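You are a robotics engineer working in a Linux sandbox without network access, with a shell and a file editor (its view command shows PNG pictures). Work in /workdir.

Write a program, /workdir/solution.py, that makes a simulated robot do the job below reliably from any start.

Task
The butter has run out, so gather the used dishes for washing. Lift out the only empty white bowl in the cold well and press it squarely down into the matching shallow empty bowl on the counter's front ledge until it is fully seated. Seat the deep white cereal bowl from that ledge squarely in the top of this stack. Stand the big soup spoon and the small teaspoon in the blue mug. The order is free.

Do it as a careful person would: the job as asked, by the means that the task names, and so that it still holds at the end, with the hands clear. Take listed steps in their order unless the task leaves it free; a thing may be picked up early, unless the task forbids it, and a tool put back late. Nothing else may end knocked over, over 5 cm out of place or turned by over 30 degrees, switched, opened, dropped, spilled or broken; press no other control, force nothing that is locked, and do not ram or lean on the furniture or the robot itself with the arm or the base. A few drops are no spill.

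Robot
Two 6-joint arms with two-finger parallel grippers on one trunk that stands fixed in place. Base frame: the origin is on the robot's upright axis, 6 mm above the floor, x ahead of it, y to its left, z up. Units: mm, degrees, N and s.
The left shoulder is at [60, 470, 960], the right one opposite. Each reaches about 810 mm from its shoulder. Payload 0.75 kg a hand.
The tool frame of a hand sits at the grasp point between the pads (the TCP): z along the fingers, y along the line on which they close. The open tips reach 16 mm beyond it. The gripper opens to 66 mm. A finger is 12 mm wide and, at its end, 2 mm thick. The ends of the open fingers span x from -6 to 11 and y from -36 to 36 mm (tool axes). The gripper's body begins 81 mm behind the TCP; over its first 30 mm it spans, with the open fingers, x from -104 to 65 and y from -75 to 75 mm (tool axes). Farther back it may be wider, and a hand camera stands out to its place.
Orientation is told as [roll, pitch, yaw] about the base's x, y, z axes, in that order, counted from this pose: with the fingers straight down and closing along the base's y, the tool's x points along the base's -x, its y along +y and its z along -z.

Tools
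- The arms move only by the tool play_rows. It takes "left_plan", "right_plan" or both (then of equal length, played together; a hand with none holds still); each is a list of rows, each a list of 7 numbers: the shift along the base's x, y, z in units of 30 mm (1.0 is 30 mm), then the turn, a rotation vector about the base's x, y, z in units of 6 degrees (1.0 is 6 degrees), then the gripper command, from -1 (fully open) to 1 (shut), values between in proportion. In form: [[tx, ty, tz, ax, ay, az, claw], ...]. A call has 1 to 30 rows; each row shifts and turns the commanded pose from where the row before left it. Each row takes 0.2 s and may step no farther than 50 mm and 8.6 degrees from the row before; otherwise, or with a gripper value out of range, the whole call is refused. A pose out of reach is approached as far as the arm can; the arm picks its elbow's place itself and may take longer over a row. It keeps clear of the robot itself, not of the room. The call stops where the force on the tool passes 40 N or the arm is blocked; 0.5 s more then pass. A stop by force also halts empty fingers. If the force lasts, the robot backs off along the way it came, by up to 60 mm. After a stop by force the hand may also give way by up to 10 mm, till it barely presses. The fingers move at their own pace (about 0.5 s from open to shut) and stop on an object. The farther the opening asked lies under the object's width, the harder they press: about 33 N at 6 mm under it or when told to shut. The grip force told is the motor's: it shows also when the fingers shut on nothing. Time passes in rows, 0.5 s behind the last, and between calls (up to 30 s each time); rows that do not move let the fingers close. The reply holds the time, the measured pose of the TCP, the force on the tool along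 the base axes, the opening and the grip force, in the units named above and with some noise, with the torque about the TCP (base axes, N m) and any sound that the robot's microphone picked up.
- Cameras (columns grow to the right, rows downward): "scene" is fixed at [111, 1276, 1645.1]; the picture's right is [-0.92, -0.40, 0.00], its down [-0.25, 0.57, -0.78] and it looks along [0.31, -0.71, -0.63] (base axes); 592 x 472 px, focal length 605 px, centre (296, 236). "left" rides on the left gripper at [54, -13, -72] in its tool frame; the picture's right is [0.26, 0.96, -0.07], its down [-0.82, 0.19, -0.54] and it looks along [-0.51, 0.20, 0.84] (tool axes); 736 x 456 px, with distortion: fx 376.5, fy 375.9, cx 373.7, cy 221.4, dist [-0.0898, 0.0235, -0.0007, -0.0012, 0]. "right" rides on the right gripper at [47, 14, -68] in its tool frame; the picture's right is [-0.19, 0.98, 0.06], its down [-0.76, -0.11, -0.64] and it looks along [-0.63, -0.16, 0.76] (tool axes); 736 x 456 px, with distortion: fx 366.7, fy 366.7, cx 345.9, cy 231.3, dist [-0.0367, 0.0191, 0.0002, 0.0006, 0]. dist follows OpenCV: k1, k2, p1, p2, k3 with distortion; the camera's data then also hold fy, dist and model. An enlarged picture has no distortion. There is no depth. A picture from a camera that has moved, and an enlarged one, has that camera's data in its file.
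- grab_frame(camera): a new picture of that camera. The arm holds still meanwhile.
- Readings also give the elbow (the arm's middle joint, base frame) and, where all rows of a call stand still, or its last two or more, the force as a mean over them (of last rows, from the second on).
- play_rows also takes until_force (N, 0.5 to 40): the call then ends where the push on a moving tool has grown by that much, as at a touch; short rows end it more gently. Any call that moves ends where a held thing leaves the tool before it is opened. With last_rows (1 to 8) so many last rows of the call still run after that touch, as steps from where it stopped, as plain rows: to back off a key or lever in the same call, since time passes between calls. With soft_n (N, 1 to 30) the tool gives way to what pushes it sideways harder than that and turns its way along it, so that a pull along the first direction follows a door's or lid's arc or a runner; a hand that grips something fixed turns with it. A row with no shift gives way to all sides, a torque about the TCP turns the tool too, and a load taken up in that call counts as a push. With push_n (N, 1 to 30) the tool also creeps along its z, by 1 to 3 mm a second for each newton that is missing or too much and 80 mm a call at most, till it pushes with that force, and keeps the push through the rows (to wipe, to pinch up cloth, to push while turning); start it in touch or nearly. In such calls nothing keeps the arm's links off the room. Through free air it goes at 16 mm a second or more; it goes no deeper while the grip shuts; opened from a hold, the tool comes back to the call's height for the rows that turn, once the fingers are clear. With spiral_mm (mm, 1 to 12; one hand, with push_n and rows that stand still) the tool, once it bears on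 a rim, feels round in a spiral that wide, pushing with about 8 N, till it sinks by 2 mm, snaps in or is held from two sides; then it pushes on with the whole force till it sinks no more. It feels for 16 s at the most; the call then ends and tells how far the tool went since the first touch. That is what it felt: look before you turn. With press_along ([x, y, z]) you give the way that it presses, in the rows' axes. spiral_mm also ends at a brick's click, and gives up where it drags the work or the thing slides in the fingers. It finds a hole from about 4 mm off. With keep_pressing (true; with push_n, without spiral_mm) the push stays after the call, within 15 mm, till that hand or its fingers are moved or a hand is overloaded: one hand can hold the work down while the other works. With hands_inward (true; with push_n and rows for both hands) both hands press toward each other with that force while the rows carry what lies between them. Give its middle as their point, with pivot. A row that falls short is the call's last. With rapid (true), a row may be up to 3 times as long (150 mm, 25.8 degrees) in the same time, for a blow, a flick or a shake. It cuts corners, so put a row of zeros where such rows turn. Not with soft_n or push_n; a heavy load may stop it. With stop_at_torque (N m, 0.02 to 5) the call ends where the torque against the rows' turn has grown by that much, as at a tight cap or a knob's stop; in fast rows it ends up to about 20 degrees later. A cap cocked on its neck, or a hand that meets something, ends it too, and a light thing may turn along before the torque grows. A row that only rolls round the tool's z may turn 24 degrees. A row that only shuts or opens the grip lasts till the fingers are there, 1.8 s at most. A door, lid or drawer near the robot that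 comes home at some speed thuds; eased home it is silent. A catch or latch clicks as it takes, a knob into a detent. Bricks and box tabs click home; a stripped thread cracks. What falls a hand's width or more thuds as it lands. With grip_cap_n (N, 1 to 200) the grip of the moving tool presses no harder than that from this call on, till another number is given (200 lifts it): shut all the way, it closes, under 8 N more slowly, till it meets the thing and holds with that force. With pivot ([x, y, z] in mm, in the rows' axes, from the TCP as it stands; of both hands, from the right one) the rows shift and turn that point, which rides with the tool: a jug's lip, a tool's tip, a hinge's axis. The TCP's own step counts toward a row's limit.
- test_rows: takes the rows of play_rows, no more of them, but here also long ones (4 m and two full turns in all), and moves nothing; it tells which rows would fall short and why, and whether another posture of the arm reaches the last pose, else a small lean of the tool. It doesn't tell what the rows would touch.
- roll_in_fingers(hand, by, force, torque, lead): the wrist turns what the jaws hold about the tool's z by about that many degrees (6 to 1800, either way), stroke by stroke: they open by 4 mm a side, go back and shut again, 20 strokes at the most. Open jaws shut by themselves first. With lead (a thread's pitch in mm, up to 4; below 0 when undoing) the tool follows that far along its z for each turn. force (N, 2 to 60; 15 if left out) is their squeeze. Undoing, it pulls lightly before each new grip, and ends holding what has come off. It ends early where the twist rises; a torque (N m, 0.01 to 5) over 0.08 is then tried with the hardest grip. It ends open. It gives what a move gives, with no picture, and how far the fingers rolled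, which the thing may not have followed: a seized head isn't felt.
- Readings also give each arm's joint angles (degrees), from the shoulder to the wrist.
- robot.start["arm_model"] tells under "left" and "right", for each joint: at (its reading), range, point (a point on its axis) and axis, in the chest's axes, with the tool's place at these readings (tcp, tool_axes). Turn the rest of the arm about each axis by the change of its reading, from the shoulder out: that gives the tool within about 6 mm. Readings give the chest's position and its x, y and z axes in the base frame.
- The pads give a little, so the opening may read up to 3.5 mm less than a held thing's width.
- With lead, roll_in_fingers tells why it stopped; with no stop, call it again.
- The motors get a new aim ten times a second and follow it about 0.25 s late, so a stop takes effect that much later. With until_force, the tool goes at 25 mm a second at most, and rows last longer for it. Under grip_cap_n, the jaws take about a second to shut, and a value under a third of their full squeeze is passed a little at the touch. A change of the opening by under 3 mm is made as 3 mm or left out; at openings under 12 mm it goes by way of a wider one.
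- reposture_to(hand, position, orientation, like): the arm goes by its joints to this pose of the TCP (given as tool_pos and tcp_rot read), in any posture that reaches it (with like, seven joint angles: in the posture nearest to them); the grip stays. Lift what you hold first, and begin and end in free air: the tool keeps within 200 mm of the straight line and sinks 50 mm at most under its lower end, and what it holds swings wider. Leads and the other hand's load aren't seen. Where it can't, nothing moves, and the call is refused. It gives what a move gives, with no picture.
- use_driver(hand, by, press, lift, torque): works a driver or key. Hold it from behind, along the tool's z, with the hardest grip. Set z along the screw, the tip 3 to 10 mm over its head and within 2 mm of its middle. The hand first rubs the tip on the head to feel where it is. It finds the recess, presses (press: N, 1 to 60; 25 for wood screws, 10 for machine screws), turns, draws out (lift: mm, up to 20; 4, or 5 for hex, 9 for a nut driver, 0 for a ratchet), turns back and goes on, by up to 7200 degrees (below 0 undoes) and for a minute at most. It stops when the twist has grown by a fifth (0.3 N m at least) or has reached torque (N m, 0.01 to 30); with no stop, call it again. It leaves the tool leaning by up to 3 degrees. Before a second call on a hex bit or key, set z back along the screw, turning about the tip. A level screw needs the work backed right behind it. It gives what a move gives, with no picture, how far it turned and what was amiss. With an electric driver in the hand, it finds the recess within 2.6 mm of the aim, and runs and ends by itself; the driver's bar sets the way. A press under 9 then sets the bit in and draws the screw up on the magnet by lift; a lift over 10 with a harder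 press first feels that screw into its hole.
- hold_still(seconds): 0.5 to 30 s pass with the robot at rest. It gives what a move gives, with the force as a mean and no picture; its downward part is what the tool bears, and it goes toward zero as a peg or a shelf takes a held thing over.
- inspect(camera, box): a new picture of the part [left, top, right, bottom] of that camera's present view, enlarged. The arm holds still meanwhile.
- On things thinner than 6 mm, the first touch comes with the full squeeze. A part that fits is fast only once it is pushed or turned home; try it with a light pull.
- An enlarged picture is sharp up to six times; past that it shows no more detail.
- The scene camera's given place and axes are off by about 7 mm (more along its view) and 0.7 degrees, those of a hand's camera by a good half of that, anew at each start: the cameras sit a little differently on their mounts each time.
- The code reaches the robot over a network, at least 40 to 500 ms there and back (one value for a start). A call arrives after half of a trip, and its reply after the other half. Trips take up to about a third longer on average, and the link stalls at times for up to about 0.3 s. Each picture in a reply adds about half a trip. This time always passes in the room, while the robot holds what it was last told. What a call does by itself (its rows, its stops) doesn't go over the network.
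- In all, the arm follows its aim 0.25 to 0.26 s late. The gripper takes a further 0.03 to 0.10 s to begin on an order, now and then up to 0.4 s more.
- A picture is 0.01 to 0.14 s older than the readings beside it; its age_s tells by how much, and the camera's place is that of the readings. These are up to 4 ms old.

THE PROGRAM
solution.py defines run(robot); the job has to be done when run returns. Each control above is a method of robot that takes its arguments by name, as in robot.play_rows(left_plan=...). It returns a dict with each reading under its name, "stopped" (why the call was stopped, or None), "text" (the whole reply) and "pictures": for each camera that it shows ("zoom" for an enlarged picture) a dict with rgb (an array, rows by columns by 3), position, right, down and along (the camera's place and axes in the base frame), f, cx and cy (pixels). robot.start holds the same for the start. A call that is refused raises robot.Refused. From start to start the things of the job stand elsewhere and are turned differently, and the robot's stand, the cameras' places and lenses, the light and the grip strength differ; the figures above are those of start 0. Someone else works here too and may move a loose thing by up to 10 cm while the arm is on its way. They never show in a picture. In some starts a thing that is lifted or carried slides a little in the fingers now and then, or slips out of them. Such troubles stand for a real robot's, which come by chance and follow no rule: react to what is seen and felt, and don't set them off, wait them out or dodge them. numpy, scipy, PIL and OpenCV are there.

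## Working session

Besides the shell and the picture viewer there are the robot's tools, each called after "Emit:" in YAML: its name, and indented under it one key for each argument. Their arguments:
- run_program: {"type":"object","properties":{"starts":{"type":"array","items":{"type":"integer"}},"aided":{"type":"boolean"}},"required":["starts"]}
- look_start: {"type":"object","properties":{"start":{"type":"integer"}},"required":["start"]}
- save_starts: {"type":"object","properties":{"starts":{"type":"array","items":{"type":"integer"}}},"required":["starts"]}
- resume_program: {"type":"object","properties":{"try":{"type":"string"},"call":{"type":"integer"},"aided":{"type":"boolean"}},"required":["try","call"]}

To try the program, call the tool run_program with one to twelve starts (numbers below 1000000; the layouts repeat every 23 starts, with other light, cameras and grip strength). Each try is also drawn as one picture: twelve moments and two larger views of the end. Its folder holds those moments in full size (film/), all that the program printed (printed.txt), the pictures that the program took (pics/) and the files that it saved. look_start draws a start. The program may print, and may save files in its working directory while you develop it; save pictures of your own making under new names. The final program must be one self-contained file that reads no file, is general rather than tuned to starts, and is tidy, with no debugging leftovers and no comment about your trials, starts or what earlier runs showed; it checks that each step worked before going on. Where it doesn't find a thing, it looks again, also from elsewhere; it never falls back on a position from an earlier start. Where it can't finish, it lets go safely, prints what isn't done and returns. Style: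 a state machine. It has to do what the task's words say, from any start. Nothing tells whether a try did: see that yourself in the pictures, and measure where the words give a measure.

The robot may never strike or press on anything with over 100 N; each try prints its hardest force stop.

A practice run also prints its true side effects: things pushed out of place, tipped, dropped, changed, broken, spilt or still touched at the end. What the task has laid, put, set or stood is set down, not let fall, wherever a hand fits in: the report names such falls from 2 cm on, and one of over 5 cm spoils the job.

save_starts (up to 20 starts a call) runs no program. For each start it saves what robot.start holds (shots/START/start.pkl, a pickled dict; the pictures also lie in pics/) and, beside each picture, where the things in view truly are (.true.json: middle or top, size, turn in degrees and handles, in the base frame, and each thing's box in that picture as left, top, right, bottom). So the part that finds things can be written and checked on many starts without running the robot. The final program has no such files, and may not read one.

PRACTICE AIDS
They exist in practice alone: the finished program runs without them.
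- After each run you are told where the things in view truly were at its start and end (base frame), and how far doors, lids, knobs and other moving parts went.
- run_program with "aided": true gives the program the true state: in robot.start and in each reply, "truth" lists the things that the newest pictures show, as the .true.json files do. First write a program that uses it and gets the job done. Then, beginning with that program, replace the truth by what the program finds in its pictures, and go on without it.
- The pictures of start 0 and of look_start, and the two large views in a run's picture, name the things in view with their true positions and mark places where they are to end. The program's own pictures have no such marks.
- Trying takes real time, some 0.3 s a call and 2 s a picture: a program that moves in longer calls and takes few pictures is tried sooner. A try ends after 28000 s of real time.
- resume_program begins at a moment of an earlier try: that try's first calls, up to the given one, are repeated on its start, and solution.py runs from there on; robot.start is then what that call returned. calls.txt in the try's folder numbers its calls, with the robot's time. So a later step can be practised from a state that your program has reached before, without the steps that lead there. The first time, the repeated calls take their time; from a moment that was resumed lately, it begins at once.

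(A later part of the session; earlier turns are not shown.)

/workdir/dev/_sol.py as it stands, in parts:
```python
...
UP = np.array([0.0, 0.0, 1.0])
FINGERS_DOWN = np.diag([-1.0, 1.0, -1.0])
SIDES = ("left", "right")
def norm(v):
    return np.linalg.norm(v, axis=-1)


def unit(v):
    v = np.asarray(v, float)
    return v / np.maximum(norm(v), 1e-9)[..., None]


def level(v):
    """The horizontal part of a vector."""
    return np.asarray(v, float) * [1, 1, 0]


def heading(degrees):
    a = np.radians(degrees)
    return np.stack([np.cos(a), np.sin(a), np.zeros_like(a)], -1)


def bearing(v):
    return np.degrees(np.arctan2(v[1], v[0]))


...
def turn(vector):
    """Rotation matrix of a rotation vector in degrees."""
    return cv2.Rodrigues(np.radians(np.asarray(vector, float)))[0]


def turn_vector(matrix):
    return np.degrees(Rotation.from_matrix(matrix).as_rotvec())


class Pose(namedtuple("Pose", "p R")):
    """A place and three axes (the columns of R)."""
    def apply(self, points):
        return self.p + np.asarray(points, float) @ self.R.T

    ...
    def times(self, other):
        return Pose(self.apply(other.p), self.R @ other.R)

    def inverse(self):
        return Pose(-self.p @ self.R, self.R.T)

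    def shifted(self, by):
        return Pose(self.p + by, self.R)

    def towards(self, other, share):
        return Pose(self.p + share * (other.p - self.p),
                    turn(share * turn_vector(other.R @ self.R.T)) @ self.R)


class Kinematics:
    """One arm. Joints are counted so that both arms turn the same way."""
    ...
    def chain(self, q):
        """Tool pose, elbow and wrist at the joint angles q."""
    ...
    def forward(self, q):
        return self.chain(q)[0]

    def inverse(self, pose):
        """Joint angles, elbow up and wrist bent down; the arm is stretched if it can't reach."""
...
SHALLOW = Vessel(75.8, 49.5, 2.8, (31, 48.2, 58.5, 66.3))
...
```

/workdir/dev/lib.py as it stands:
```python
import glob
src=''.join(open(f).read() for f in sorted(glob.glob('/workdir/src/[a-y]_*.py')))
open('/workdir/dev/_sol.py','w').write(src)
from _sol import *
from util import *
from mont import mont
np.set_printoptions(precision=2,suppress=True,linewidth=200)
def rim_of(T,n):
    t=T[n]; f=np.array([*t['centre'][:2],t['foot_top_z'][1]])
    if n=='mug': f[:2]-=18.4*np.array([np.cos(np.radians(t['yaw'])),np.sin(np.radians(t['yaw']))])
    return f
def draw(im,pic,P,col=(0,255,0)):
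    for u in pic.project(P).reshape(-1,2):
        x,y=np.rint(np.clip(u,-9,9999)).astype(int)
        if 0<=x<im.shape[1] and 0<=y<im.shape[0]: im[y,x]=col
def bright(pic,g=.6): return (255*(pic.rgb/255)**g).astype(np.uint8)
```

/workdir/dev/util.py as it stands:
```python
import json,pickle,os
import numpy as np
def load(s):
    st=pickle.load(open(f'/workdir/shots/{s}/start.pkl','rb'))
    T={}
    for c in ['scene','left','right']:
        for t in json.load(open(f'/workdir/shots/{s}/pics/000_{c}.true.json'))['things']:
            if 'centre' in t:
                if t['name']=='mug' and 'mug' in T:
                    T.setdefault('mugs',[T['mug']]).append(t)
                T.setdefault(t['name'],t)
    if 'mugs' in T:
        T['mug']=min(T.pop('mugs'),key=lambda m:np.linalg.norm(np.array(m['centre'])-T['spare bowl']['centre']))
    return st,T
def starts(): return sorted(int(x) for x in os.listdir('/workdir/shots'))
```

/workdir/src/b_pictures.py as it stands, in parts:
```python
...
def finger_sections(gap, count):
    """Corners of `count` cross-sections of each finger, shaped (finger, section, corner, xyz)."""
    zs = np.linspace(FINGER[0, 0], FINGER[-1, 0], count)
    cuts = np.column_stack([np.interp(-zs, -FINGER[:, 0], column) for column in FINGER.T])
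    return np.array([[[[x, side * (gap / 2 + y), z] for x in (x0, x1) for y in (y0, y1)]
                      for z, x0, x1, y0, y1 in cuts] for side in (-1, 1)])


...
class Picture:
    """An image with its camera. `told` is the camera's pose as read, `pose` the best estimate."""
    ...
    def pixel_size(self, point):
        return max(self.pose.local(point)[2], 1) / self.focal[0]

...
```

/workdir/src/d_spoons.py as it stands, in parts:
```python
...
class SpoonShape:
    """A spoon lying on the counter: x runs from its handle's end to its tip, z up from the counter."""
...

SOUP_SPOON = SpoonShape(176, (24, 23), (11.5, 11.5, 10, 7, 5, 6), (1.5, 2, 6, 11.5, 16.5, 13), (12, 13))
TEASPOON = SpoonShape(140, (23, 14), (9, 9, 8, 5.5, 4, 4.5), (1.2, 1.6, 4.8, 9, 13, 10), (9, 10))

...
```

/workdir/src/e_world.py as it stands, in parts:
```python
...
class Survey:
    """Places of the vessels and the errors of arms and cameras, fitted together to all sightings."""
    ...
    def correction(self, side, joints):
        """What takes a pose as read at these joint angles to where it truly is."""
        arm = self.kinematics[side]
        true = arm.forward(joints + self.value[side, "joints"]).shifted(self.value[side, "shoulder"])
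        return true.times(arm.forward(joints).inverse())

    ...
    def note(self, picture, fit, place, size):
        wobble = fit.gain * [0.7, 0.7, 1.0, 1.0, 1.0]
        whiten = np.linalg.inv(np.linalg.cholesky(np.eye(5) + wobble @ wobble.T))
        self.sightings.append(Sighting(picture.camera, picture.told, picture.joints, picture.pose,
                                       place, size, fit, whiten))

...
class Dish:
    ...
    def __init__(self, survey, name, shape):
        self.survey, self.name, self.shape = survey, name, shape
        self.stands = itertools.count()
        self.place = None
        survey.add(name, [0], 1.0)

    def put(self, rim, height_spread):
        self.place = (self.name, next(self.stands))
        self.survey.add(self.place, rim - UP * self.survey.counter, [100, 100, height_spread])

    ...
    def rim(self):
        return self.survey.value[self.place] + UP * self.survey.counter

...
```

```bash
cd /workdir/src; python3 - <<'E'
s=open('d_spoons.py').read()
s=s.replace("SpoonShape(176, (24, 23), (11.5, 11.5, 10, 7, 5, 6), (1.5, 2, 6, 11.5, 16.5, 13), (12, 13))","SpoonShape(177, (24, 23), (11, 11.7, 10, 7, 5.3, 7), (1.5, 1.6, 5, 11, 16, 13.5), (13, 13.7))")
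s=s.replace("SpoonShape(140, (23, 14), (9, 9, 8, 5.5, 4, 4.5), (1.2, 1.6, 4.8, 9, 13, 10), (9, 10))","SpoonShape(140, (23.5, 14), (9, 9, 8, 6, 4, 4), (1.5, 1.2, 3.5, 8.5, 12.8, 12), (9.5, 11))")
open('d_spoons.py','w').write(s)
s=open('e_world.py').read()
s=s.replace("""        wobble = fit.gain * [0.7, 0.7, 1.0, 1.0, 1.0]
""","""        depth_doubt = (fit.pose.p - picture.pose.p) * picture.pixel_size(fit.pose.p) / 150
        wobble = np.column_stack([fit.gain * [0.7, 0.7, 0.7, 1, 1], fit.gain[:, :3] @ depth_doubt])
""")
s=s.replace("""        self.stands = itertools.count()
        self.place = None
""","""        self.place = (name, 0)
""").replace("(self.name, next(self.stands))","(self.name, self.place[1] + 1)")
s+='''class Drum(namedtuple("Drum", "top radius")):
    """An upright cylinder from `top` downward."""

    def distance(self, points):
        out, above = norm(level(points - self.top)) - self.radius, points[:, 2] - self.top[2]
        return np.where((out > 0) & (above > 0), np.hypot(out, above), np.maximum(out, above))


class Rod(namedtuple("Rod", "start end radius")):
    def distance(self, points):
        span = self.end - self.start
        share = np.clip((points - self.start) @ span / (span @ span), 0, 1)
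        return norm(points - self.start - share[:, None] * span) - self.radius


class Counter(namedtuple("Counter", "edge inward floor")):
    """The top with its well: a point on the well's near edge, the way across it, the food's height."""

    LEDGE_DEPTH = 290
    WELL_SIDE = 300

    @property
    def along(self):
        return np.cross(UP, self.inward)

    def beyond_edge(self, points):
        return (points - self.edge) @ self.inward

    def distance(self, points):
        inside = np.minimum(self.beyond_edge(points),
                            self.WELL_SIDE - np.abs((points - self.edge) @ self.along))
        above = points[:, 2] - self.edge[2]
        top = np.where(inside > 0, np.hypot(inside, np.maximum(above, 0)), np.maximum(above, inside))
        return np.minimum(top, points[:, 2] - self.floor)


'''
open('e_world.py','w').write(s)
E
cat > f_arm.py <<'E'
# ------------------------------------------------------------------ one arm

FULL_GAP = 66.0
TIP = 16.0


class Setback(Exception):
    """A step did not work out; the state machine looks again."""


def balls(xs, ys, zs, radius):
    return [[*point, radius] for point in itertools.product(xs, ys, zs)]


# The gripper without its fingers, as balls (x, y, z, radius): rail, its plate, bracket and wrist.
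GRIPPER = np.array(balls([-7, 7], np.linspace(-64, 64, 7), [-94], 15) + balls([-23, 23], [-25, 25], [-103], 12)
                   + balls([-88], [-10, 10], [-116], 19) + balls([-62], [0], [-124], 25)
                   + balls([0], [0], [-125], 33) + balls([0], [0], [-160], 45) + balls([0], [0], [-200], 38))


class Arm:
    """Moves one arm between true poses. `obstacles(side)` gives what is in its way, by name."""

    def __init__(self, robot, side, survey, obstacles):
        self.robot, self.side, self.survey, self.obstacles = robot, side, survey, obstacles
        self.kinematics = survey.kinematics[side]
        self.opening = FULL_GAP
        self.load = np.zeros((0, 4))
        self.read(robot.start)
        self.lens = Picture(robot.start["pictures"][side], side, self.told, self.told_joints, FULL_GAP)
        self.mount = self.told.inverse().times(self.lens.told)
        self.gripper = np.vstack([GRIPPER, [*self.mount.apply([0, 0, -9]), 15]])

    def read(self, reply):
        turned = Rotation.from_euler("xyz", reply[f"{self.side}_tcp_rot"], degrees=True).as_matrix()
        self.told = Pose(np.array(reply[f"{self.side}_tool_pos"], float), turned @ FINGERS_DOWN)
        self.told_joints = self.kinematics.joints(reply[f"{self.side}_joint angles"])
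        self.force = np.array(reply[f"{self.side}_force"], float)
        self.gap = reply[f"{self.side}_finger_gap"]

    @property
    def pose(self):
        return self.survey.correction(self.side, self.told_joints).times(self.told)

    def joints_at(self, pose):
        """The joint readings at which the tool truly has this pose."""
        errors = self.survey.value
        return self.kinematics.inverse(pose.shifted(-errors[self.side, "shoulder"])) - errors[self.side, "joints"]

    def pose_at(self, joints):
        return self.survey.correction(self.side, joints).times(self.kinematics.forward(joints))

    def slack(self, *poses):
        return min(self.kinematics.slack(self.joints_at(pose)) for pose in poses)

    def bearing_to(self, point):
        return bearing(point - self.kinematics.shoulder)

    def distance_to(self, point):
        return norm(level(point - self.kinematics.shoulder))

    def links(self, pose):
        return self.kinematics.chain(self.kinematics.inverse(pose))[1:]

    def clearance(self, poses, obstacles, gap=None, load=None, touching=()):
        """Least distance to the obstacles, for each pose. Fingers and load may meet those in `touching`."""
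        fingers = finger_sections(self.gap if gap is None else gap, 6).reshape(-1, 3)
        held = np.vstack([np.pad(fingers, ((0, 0), (0, 1))), self.load if load is None else load])
        hand = np.vstack([held, self.gripper])
        radii = np.concatenate([hand[:, 3], np.linspace(30, 26, 10)])
        points = np.vstack([np.vstack([pose.apply(hand[:, :3]), np.linspace(*self.links(pose), 10)])
                            for pose in poses])
        least = np.full(len(poses), np.inf)
        for name, thing in obstacles.items():
            gaps = thing.distance(points).reshape(len(poses), -1) - radii
            least = np.minimum(least, gaps[:, len(held) if name in touching else 0:].min(1))
        return least

    def play(self, poses, rest=0, **options):
        """Plays rows through these poses, then `rest` still rows. Returns why it stopped, or None."""
        claw = 1 - 2 * self.opening / FULL_GAP
        rows, before = [], self.told
        for pose in poses:
            pose = self.survey.correction(self.side, self.joints_at(pose)).inverse().times(pose)
            shift, spin = pose.p - before.p, turn_vector(pose.R @ before.R.T)
            count = int(max(norm(shift) / 45, norm(spin) / 8)) + 1
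            rows += [[*(shift / count / 30), *(spin / count / 6), claw]] * count
            before = pose
        rows = np.array(rows + [[0, 0, 0, 0, 0, 0, claw]] * rest, float).tolist()
        for first in range(0, len(rows), 30):
            reply = self.robot.play_rows(**{f"{self.side}_plan": rows[first:first + 30]}, **options)
            self.read(reply)
            if reply["stopped"]:
                return reply["stopped"]
        return None

    def grip(self, opening, **options):
        self.opening = opening
        self.play([], rest=3, **options)

    def line(self, goal, step=15.0, **options):
        start = self.pose
        count = int(max(norm(goal.p - start.p), 4 * norm(turn_vector(goal.R @ start.R.T))) / step) + 1
        return self.play([start.towards(goal, (k + 1) / count) for k in range(count)], **options)

    def settle(self, goal, within=1.5, step=15.0):
        """Goes straight to a pose and corrects for the soft joints until it is there."""
        for _ in range(6):
            self.line(goal, step)
            if norm(goal.p - self.pose.p) < within and norm(turn_vector(goal.R @ self.pose.R.T)) < within:
                return
        if norm(goal.p - self.pose.p) > within + 8:
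            raise Setback(f"the {self.side} hand is held up")

    def route(self, goal, margin):
        """Poses on the lowest way to goal that keeps `margin` from things, or None."""
        start, obstacles = self.pose, self.obstacles(self.side)
        first, last = self.joints_at(start), self.joints_at(goal)
        count = int(max(np.abs(last - first).max() / 6, norm(goal.p - start.p) / 22)) + 2
        shares = np.linspace(0, 1, count)
        swing = [self.pose_at(first + share * (last - first)) for share in shares]
        straight = [Pose(start.p + share * (goal.p - start.p), pose.R) for share, pose in zip(shares, swing)]
        at_ends = self.clearance([start, goal], obstacles)
        for lift, way in itertools.product((0, 20, 45, 75, 110, 160, 220), (straight, swing)):
            ramp = np.arange(0, lift, 20)
            poses = ([self.raised(start, by) for by in ramp] + [self.raised(pose, lift) for pose in way]
                     + [self.raised(goal, by) for by in ramp[::-1]])
            joints = np.array([self.joints_at(pose) for pose in poses])
            steps = np.arange(len(poses))
            wanted = np.minimum(margin, np.minimum(at_ends[0] + 3 * steps, at_ends[1] + 3 * steps[::-1]) - 4)
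            if (self.slack(*poses) > min(self.slack(start, goal), 3) - 2
                    and np.abs(np.diff(joints, axis=0)).max() < 25
                    and (self.clearance(poses, obstacles) >= wanted).all()):
                return poses[1:]
        return None

    def raised(self, pose, by):
        """A pose that much higher: straight up if the arm can, else swung up about the shoulder."""
        higher = pose.shifted(UP * by)
        if by == 0 or self.slack(higher) > 3:
            return higher
        joints = self.joints_at(pose)
        joints[1] -= np.degrees(by / self.distance_to(pose.p))
        return self.pose_at(joints)

    def travel(self, goal, margin=30.0):
        for _ in range(3):
            poses = self.route(goal, margin) or self.route(goal, margin / 2)
            if not poses:
                raise Setback(f"no clear way for the {self.side} arm")
            if not self.play(poses, rest=1):
                return
        raise Setback(f"the {self.side} arm is stopped on its way")


def rim_grasp(shape, rim, azimuth, slant, pitch, flip, depth):
    """The tool's pose to pinch a bowl's wall, `slant` from upright, the tips `depth` past the rim."""
    out = heading(azimuth)
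    sine, cosine = np.sin(np.radians(slant)), np.cos(np.radians(slant))
    closing = flip * (out * cosine - UP * sine)
    fingers = turn(closing * pitch) @ (-UP * cosine - out * sine)
    lip = rim + out * (shape.radius - 3)
    return Pose(lip + fingers * (depth - TIP), np.column_stack([np.cross(closing, fingers), closing, fingers]))


'E'
E
sed -i "/^'E'$/d" f_arm.py
python3 - <<'E'
s=open('/workdir/src/b_pictures.py').read()
s=s.replace('''    return np.array([[[[x, side * (gap / 2 + y), z] for x in (x0, x1) for y in (y0, y1)]
                      for z, x0, x1, y0, y1 in cuts] for side in (-1, 1)])
''','''    finger = cuts[:, [[1, 3, 0], [1, 4, 0], [2, 3, 0], [2, 4, 0]]] + [0, gap / 2, 0]
    return np.array([finger, finger * [1, -1, 1]])
''')
open('/workdir/src/b_pictures.py','w').write(s)
E
cd ../dev; cat > fake.py <<'E'
from lib import *
import json
def counter_dir(s):
    for k in (s,s+23,s-23):
        if k in starts():
            st,T=load(k)
            for t in T.values():
                if 'switch' in t['name']: return np.cross(unit(t['axis']),UP)
                if 'thermostat' in t['name']: return unit(t['axis'])
                if 'drawer' in t['name']: return -unit(t['axis'])
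    return heading(load(s)[1]['butter bowl']['yaw']+90)
class FakeRobot:
    def __init__(s,st): s.start=st
E
cat > t7.py <<'E'
from fake import *
for s in range(23):
    st,T=load(s); K={k:Kinematics(st,k) for k in SIDES}; S=Survey(K); u=counter_dir(s); zc=T['mug']['foot_top_z'][0]; b=rim_of(T,'butter bowl'); v=np.cross(UP,u)
    O={'counter':Counter(level(b)-88*u+UP*zc,u,b[2]-10),'cc':Drum(b-155*v+UP*35,76)}
    for n in ['spare bowl','cereal bowl']: O[n]=Drum(rim_of(T,n),75)
    O['mug']=Drum(rim_of(T,'mug'),45)
    a=Arm(FakeRobot(st),'left' if b[1]>0 else 'right',S,None); out=f'{s:2d} {a.side[0]} {a.distance_to(b):.0f}'
    for slant in (35,25,15,5):
        best=(-99,)
        for az,pitch,flip in itertools.product(range(-130,131,10),range(-50,51,5),(-1,1)):
            g=rim_grasp(SHALLOW,b,bearing(u)+az,slant,pitch,flip,24)
            if a.slack(g)<3: continue
            c=a.clearance([g],O,gap=30,touching=['counter'])[0]
            if c>best[0]: best=(round(c),az,pitch,flip)
        out+=f' | {slant}: {best}'
    print(out)
E
OMP_NUM_THREADS=1 python3 t7.py
```

```text
 0 l 590 | 35: (5, 90, -5, 1) | 25: (14, 80, -15, 1) | 15: (23, 80, -5, 1) | 5: (29, 70, -10, 1)
 1 r 569 | 35: (-14, 100, -15, 1) | 25: (1, 90, -20, 1) | 15: (20, 80, -20, 1) | 5: (38, 70, -20, 1)
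 2 r 615 | 35: (-17, -130, 25, -1) | 25: (-16, -130, 20, -1) | 15: (-9, 90, -30, 1) | 5: (8, 80, -30, 1)
 3 l 565 | 35: (19, 90, 0, 1) | 25: (30, 80, -5, 1) | 15: (39, 70, -5, 1) | 5: (48, 60, -10, 1)
 4 l 673 | 35: (-13, 100, -15, 1) | 25: (-6, 90, -25, 1) | 15: (-3, 90, -25, 1) | 5: (0, 80, -30, 1)
 5 l 671 | 35: (4, 90, -15, 1) | 25: (6, 90, -15, 1) | 15: (11, 80, -25, 1) | 5: (11, 80, -20, 1)
 6 r 577 | 35: (-12, 90, -20, 1) | 25: (0, 90, -15, 1) | 15: (19, 80, -15, 1) | 5: (37, 70, -15, 1)
 7 r 584 | 35: (-22, -50, 30, 1) | 25: (-13, -50, 20, 1) | 15: (1, -40, 25, 1) | 5: (14, 70, -25, 1)
 8 l 661 | 35: (-17, 110, -5, 1) | 25: (-7, 90, -20, 1) | 15: (-1, 90, -20, 1) | 5: (4, 80, -25, 1)
 9 l 688 | 35: (-31, -100, -30, -1) | 25: (-30, -90, -40, -1) | 15: (-23, -90, -40, -1) | 5: (-21, -90, -35, -1)
10 r 570 | 35: (-10, 100, -10, 1) | 25: (6, 90, -15, 1) | 15: (21, 80, -20, 1) | 5: (40, 70, -15, 1)
11 l 575 | 35: (12, 90, 0, 1) | 25: (21, 80, -10, 1) | 15: (28, 70, -10, 1) | 5: (33, 70, -5, 1)
12 l 576 | 35: (16, 80, -5, 1) | 25: (25, 70, -15, 1) | 15: (32, 60, -15, 1) | 5: (40, 60, -10, 1)
13 l 667 | 35: (13, 80, -15, 1) | 25: (14, 70, -25, 1) | 15: (17, 70, -25, 1) | 5: (16, 70, -20, 1)
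14 l 579 | 35: (16, 90, -5, 1) | 25: (24, 80, -10, 1) | 15: (30, 80, -5, 1) | 5: (36, 70, -10, 1)
15 l 620 | 35: (13, 90, 0, 1) | 25: (19, 80, -10, 1) | 15: (22, 70, -15, 1) | 5: (26, 70, -15, 1)
16 l 587 | 35: (1, 90, -15, 1) | 25: (13, 80, -20, 1) | 15: (22, 80, -10, 1) | 5: (34, 70, -15, 1)
17 l 607 | 35: (-3, 100, 0, 1) | 25: (6, 90, -10, 1) | 15: (14, 80, -15, 1) | 5: (22, 70, -20, 1)
18 r 607 | 35: (-17, -130, 25, -1) | 25: (-13, -50, 20, 1) | 15: (1, -40, 25, 1) | 5: (12, -40, 15, 1)
19 l 653 | 35: (-27, -120, 15, -1) | 25: (-20, -130, 25, -1) | 15: (-16, -130, 20, -1) | 5: (-13, 90, -35, 1)
20 l 561 | 35: (-1, 100, -5, 1) | 25: (10, 80, -20, 1) | 15: (23, 80, -10, 1) | 5: (35, 60, -15, 1)
21 l 583 | 35: (-2, 90, -20, 1) | 25: (12, 80, -20, 1) | 15: (21, 70, -25, 1) | 5: (33, 60, -25, 1)
22 l 675 | 35: (-11, 110, 0, 1) | 25: (-4, 100, -10, 1) | 15: (1, 90, -20, 1) | 5: (5, 80, -25, 1)
```

```bash
cd /workdir && ls -la . src dev runs && cat src/a_geometry.py src/b_pictures.py
```

```text
.:
total 44
drwxr-xr-x  9 agent agent 4096 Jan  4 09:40 .
drwxr-xr-x 22 root  root  4096 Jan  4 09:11 ..
drwxr-xr-x  2 agent agent 4096 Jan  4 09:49 dev
drwxr-xr-x  2 agent agent 4096 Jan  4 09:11 pics
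drwxr-xr-x  6 agent agent 4096 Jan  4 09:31 runs
drwxr-xr-x 42 agent agent 4096 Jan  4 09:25 shots
-rw-r--r--  1 agent agent 8157 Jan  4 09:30 solution.py
drwxr-xr-x  2 agent agent 4096 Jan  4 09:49 src
drwxr-xr-x  3 agent agent 4096 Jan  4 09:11 start0
drwxr-xr-x  2 agent agent 4096 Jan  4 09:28 view

dev:
total 1038328
drwxr-xr-x 2 agent agent       4096 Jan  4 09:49 .
drwxr-xr-x 9 agent agent       4096 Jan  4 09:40 ..
-rw-r--r-- 1 agent agent      36521 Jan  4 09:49 _sol.py
-rw-r--r-- 1 agent agent 1062163717 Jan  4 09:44 cal_all.pkl
-rw-r--r-- 1 agent agent        522 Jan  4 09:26 cams.py
-rw-r--r-- 1 agent agent       3199 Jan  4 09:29 core0.py
-rw-r--r-- 1 agent agent       1486 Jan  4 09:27 exp1.py
-rw-r--r-- 1 agent agent       2793 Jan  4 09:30 exp2.py
-rw-r--r-- 1 agent agent       2165 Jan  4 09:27 exp_base.py
-rw-r--r-- 1 agent agent        483 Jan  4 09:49 fake.py
-rw-r--r-- 1 agent agent       4686 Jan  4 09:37 fit0.py
-rw-r--r-- 1 agent agent       1635 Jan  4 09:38 fit1.py
-rw-r--r-- 1 agent agent       3729 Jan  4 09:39 fit2.py
-rw-r--r-- 1 agent agent        710 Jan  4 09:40 lib.py
-rw-r--r-- 1 agent agent        812 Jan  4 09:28 mont.py
-rw-r--r-- 1 agent agent     201901 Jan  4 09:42 rows.pkl
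-rw-r--r-- 1 agent agent        645 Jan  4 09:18 summ.py
-rw-r--r-- 1 agent agent        648 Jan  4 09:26 summ2.py
-rw-r--r-- 1 agent agent       1356 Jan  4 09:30 t1.py
-rw-r--r-- 1 agent agent        871 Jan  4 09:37 t2.py
-rw-r--r-- 1 agent agent       1760 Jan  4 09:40 t3.py
-rw-r--r-- 1 agent agent       2085 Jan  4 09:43 t4.py
-rw-r--r-- 1 agent agent        934 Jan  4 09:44 t5.py
-rw-r--r-- 1 agent agent       2230 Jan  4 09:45 t6.py
-rw-r--r-- 1 agent agent        924 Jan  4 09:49 t7.py
-rw-r--r-- 1 agent agent        664 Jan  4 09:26 util.py
-rw-r--r-- 1 agent agent     351665 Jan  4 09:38 views.pkl
-rw-r--r-- 1 agent agent     384577 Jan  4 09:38 views2.pkl

runs:
total 24
drwxr-xr-x 6 agent agent 4096 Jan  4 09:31 .
drwxr-xr-x 9 agent agent 4096 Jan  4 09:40 ..
drwxr-xr-x 4 agent agent 4096 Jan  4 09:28 003_start4
drwxr-xr-x 4 agent agent 4096 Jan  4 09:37 004_start1
drwxr-xr-x 4 agent agent 4096 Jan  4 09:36 004_start16
drwxr-xr-x 4 agent agent 4096 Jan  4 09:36 004_start4

src:
total 56
drwxr-xr-x 2 agent agent 4096 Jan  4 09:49 .
drwxr-xr-x 9 agent agent 4096 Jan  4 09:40 ..
-rw-r--r-- 1 agent agent 4653 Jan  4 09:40 a_geometry.py
-rw-r--r-- 1 agent agent 5258 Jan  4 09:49 b_pictures.py
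-rw-r--r-- 1 agent agent 7478 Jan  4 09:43 c_vessels.py
-rw-r--r-- 1 agent agent 4894 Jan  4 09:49 d_spoons.py
-rw-r--r-- 1 agent agent 6081 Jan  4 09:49 e_world.py
-rw-r--r-- 1 agent agent 8157 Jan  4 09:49 f_arm.py
"""Gather the used dishes: stack the two bowls in the shallow one, stand both spoons in the mug.

Units are millimetres, degrees and newtons, in the robot's base frame.
"""
import itertools
from collections import namedtuple

import cv2
import numpy as np
from scipy.interpolate import PchipInterpolator
from scipy.ndimage import gaussian_filter1d
from scipy.spatial.transform import Rotation

# ------------------------------------------------------------------ geometry

UP = np.array([0.0, 0.0, 1.0])
FINGERS_DOWN = np.diag([-1.0, 1.0, -1.0])
SIDES = ("left", "right")


def norm(v):
    return np.linalg.norm(v, axis=-1)


def unit(v):
    v = np.asarray(v, float)
    return v / np.maximum(norm(v), 1e-9)[..., None]


def level(v):
    """The horizontal part of a vector."""
    return np.asarray(v, float) * [1, 1, 0]


def heading(degrees):
    a = np.radians(degrees)
    return np.stack([np.cos(a), np.sin(a), np.zeros_like(a)], -1)


def bearing(v):
    return np.degrees(np.arctan2(v[1], v[0]))


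def angle_between(a, b):
    return np.degrees(np.arccos(np.clip(unit(a) @ unit(b), -1, 1)))


def turn(vector):
    """Rotation matrix of a rotation vector in degrees."""
    return cv2.Rodrigues(np.radians(np.asarray(vector, float)))[0]


def turn_vector(matrix):
    return np.degrees(Rotation.from_matrix(matrix).as_rotvec())


class Pose(namedtuple("Pose", "p R")):
    """A place and three axes (the columns of R)."""

    def apply(self, points):
        return self.p + np.asarray(points, float) @ self.R.T

    def local(self, points):
        return (np.asarray(points, float) - self.p) @ self.R

    def times(self, other):
        return Pose(self.apply(other.p), self.R @ other.R)

    def inverse(self):
        return Pose(-self.p @ self.R, self.R.T)

    def shifted(self, by):
        return Pose(self.p + by, self.R)

    def towards(self, other, share):
        return Pose(self.p + share * (other.p - self.p),
                    turn(share * turn_vector(other.R @ self.R.T)) @ self.R)


class Kinematics:
    """One arm. Joints are counted so that both arms turn the same way."""

    FLANGE = np.array([[0.0, 0, 1], [0, 1, 0], [-1, 0, 0]])
    MOVING = [0, 1, 3, 4, 5, 6]

    def __init__(self, start, side):
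        model = start["arm_model"][side]
        shoulder, elbow, wrist = np.array(model["point"])[[1, 3, 5]]
        self.shoulder = shoulder + start["chest position"]
        self.upper, self.fore = norm(elbow - shoulder), norm(wrist - elbow)
        self.hand = norm(model["tcp"] - wrist)
        mirror = np.sign(model["axis"][0][2])
        self.signs = np.array([mirror, 1, 1, mirror, 1, mirror])
        self.limits = np.array(model["range"])[self.MOVING]
        ahead = np.cross(model["axis"][1], UP)
        lean = np.degrees(np.arctan2((elbow - shoulder) @ ahead, (elbow - shoulder) @ UP))
        self.crank = lean - model["at"][1]

    def joints(self, reading):
        return np.array(reading)[self.MOVING] * self.signs

    def chain(self, q):
        """Tool pose, elbow and wrist at the joint angles q."""
        waist = turn([0, 0, q[0]])
        elbow = self.shoulder + (waist @ turn([0, q[1] + self.crank, 0]))[:, 2] * self.upper
        R = waist @ turn([0, q[1] + q[2] - 90, 0])
        wrist = elbow + R[:, 0] * self.fore
        R = R @ turn([q[3], 0, 0]) @ turn([0, q[4], 0]) @ turn([q[5], 0, 0]) @ self.FLANGE
        return Pose(wrist + R[:, 2] * self.hand, R), elbow, wrist

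    def forward(self, q):
        return self.chain(q)[0]

    def inverse(self, pose):
        """Joint angles, elbow up and wrist bent down; the arm is stretched if it can't reach."""
        wrist = pose.p - pose.R[:, 2] * self.hand - self.shoulder
        span = norm(wrist)

        def corner(near, far):
            cosine = (near ** 2 + span ** 2 - far ** 2) / (2 * near * span)
            return np.degrees(np.arccos(np.clip(cosine, -1, 1)))

        waist, rise = bearing(wrist), 90 - angle_between(wrist, UP)
        shoulder = 90 - rise - corner(self.upper, self.fore) - self.crank
        dip = corner(self.fore, self.upper) - rise
        M = (turn([0, 0, waist]) @ turn([0, dip, 0])).T @ pose.R @ self.FLANGE.T
        hand = np.degrees([np.arctan2(M[1, 0], -M[2, 0]), np.arccos(np.clip(M[0, 0], -1, 1)),
                           np.arctan2(M[0, 1], M[0, 2])])
        return np.array([waist, shoulder, 90 + dip - shoulder, *hand])

    def slack(self, q):
        """Degrees left to the nearest joint stop, the stretched elbow or the straight wrist."""
        return min((q - self.limits[:, 0]).min(), (self.limits[:, 1] - q).min(),
                   q[2] - self.crank - 10, q[4] - 8)


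# ------------------------------------------------------------------ pictures

# A finger's cross-sections in the tool frame: z, x from and to, y from and to (beyond half the gap).
FINGER = np.array([[16, -4, 9, 0, 3], [-45, -23, 27, 6, 28], [-80, -19, 21, 9, 30]], float)


def finger_sections(gap, count):
    """Corners of `count` cross-sections of each finger, shaped (finger, section, corner, xyz)."""
    zs = np.linspace(FINGER[0, 0], FINGER[-1, 0], count)
    cuts = np.column_stack([np.interp(-zs, -FINGER[:, 0], column) for column in FINGER.T])
    finger = cuts[:, [[1, 3, 0], [1, 4, 0], [2, 3, 0], [2, 4, 0]]] + [0, gap / 2, 0]
    return np.array([finger, finger * [1, -1, 1]])


def blur(image, sigma):
    return cv2.GaussianBlur(image, (0, 0), sigma)


class Picture:
    """An image with its camera. `told` is the camera's pose as read, `pose` the best estimate."""

    def __init__(self, data, camera, tool=None, joints=None, gap=None):
        self.camera, self.tool, self.joints = camera, tool, joints
        self.rgb = np.asarray(data["rgb"], np.float32)
        self.tone = np.sqrt(self.rgb + 4)
        u, _, vt = np.linalg.svd(np.column_stack([data["right"], data["down"], data["along"]]))
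        self.pose = self.told = Pose(np.array(data["position"], float), u @ vt)
        self.focal = np.array([data["f"], data.get("fy", data["f"])], float)
        self.middle = np.array([data["cx"], data["cy"]]) - 0.5
        self.dist = np.array(data.get("dist", np.zeros(5)), float)
        self.size = np.array(self.rgb.shape[1::-1])
        self.free = np.ones(self.rgb.shape[:2], np.float32)
        if tool is not None:
            for finger in tool.apply(finger_sections(gap, 16)):
                for piece in zip(finger, finger[1:]):
                    self.hide(np.vstack(piece))
            self.free = cv2.erode(self.free, cv2.getStructuringElement(cv2.MORPH_ELLIPSE, (33, 33)))

    def hide(self, points):
        """Marks what lies behind the hull of these points as not seen."""
        pixels = np.clip(self.project(points), -4000, 4000).astype(np.int32)
        cv2.fillConvexPoly(self.free, cv2.convexHull(pixels), 0)

    def project(self, points):
        local = self.pose.local(points)
        depth = np.maximum(local[..., 2], 1e-2)
        x, y = local[..., 0] / depth, local[..., 1] / depth
        k1, k2, p1, p2, k3 = self.dist
        r2 = np.minimum(x * x + y * y, 3)
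        gain = 1 + r2 * (k1 + r2 * (k2 + r2 * k3)) + np.where(r2 < 3, 2 * (p1 * y + p2 * x), 0)
        return np.stack([x * gain + p2 * r2, y * gain + p1 * r2], -1) * self.focal + self.middle

    def sample(self, image, points):
        """Values of one of this picture's images at points in the room."""
        pixels = np.clip(self.project(points), -9, 9999).astype(np.float32)
        grid = pixels.reshape(-1, pixels.shape[-2], 2)
        values = cv2.remap(image, grid, None, cv2.INTER_LINEAR)
        return values.reshape(pixels.shape[:-1] + image.shape[2:])

    def sees(self, points):
        return self.sample(self.free, points) > 0.99

    def pixel_size(self, point):
        return max(self.pose.local(point)[2], 1) / self.focal[0]

    def onto(self, points, z):
        """Where the lines of sight through these points meet the height z."""
        rays = points - self.pose.p
        return self.pose.p + rays * ((z - self.pose.p[2]) / rays[..., 2:])


def plane_grid(centre, half, step):
    """A level square of points; rows run along x and columns along y."""
    ticks = np.arange(-(half // step), half // step + 1) * step
    x, y = np.meshgrid(ticks, ticks, indexing="ij")
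    return centre + np.stack([x, y, np.zeros_like(x)], -1)


def edge_field(picture, grid, floor):
    """Edge directions over a plane grid, as doubled-angle vectors no longer than one."""
    tone = blur(picture.sample(picture.tone, grid), 0.7)
    gx, gy = np.gradient(tone, axis=(0, 1))
    xx, yy, xy = (gx * gx).mean(2), (gy * gy).mean(2), (gx * gy).mean(2)
    seen = cv2.erode(picture.sees(grid).astype(np.float32), np.ones((5, 5)))
    energy = (xx + yy) * seen
    weight = seen / (energy + 0.5 * blur(energy, 4) + floor ** 2)
    return np.dstack([(xx - yy) * weight, 2 * xy * weight])


def doubled(normals):
    n = unit(normals[..., :2])
    return np.stack([n[..., 0] ** 2 - n[..., 1] ** 2, 2 * n[..., 0] * n[..., 1]], -1)


def match_outline(field, cells, normals):
    """How well an outline (in cells from its middle) fits the edge field at every cell."""
    cells = np.rint(cells[:, :2]).astype(int)
    half = np.abs(cells).max(0)
    kernel = np.zeros((*(2 * half + 1), 2), np.float32)
    np.add.at(kernel, tuple((cells + half).T), doubled(normals) / len(cells))
    return sum(cv2.filter2D(field[..., k], -1, kernel[..., k], borderType=cv2.BORDER_CONSTANT)
               for k in (0, 1))


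def peaks(score, spacing, count):
    """Cells of the highest local maxima."""
    tops = np.argwhere((score >= cv2.dilate(score, np.ones((spacing, spacing)))) & (score > 0))
    return [tuple(cell) for cell in tops[np.argsort(-score[tuple(tops.T)])[:count]]]


def blueness(rgb):
    red, green, blue = np.moveaxis(rgb, -1, 0)
    return np.minimum(blue - red, 2 * (blue - green)) / (blue + red + 16) * (green > 0.9 * red)
```

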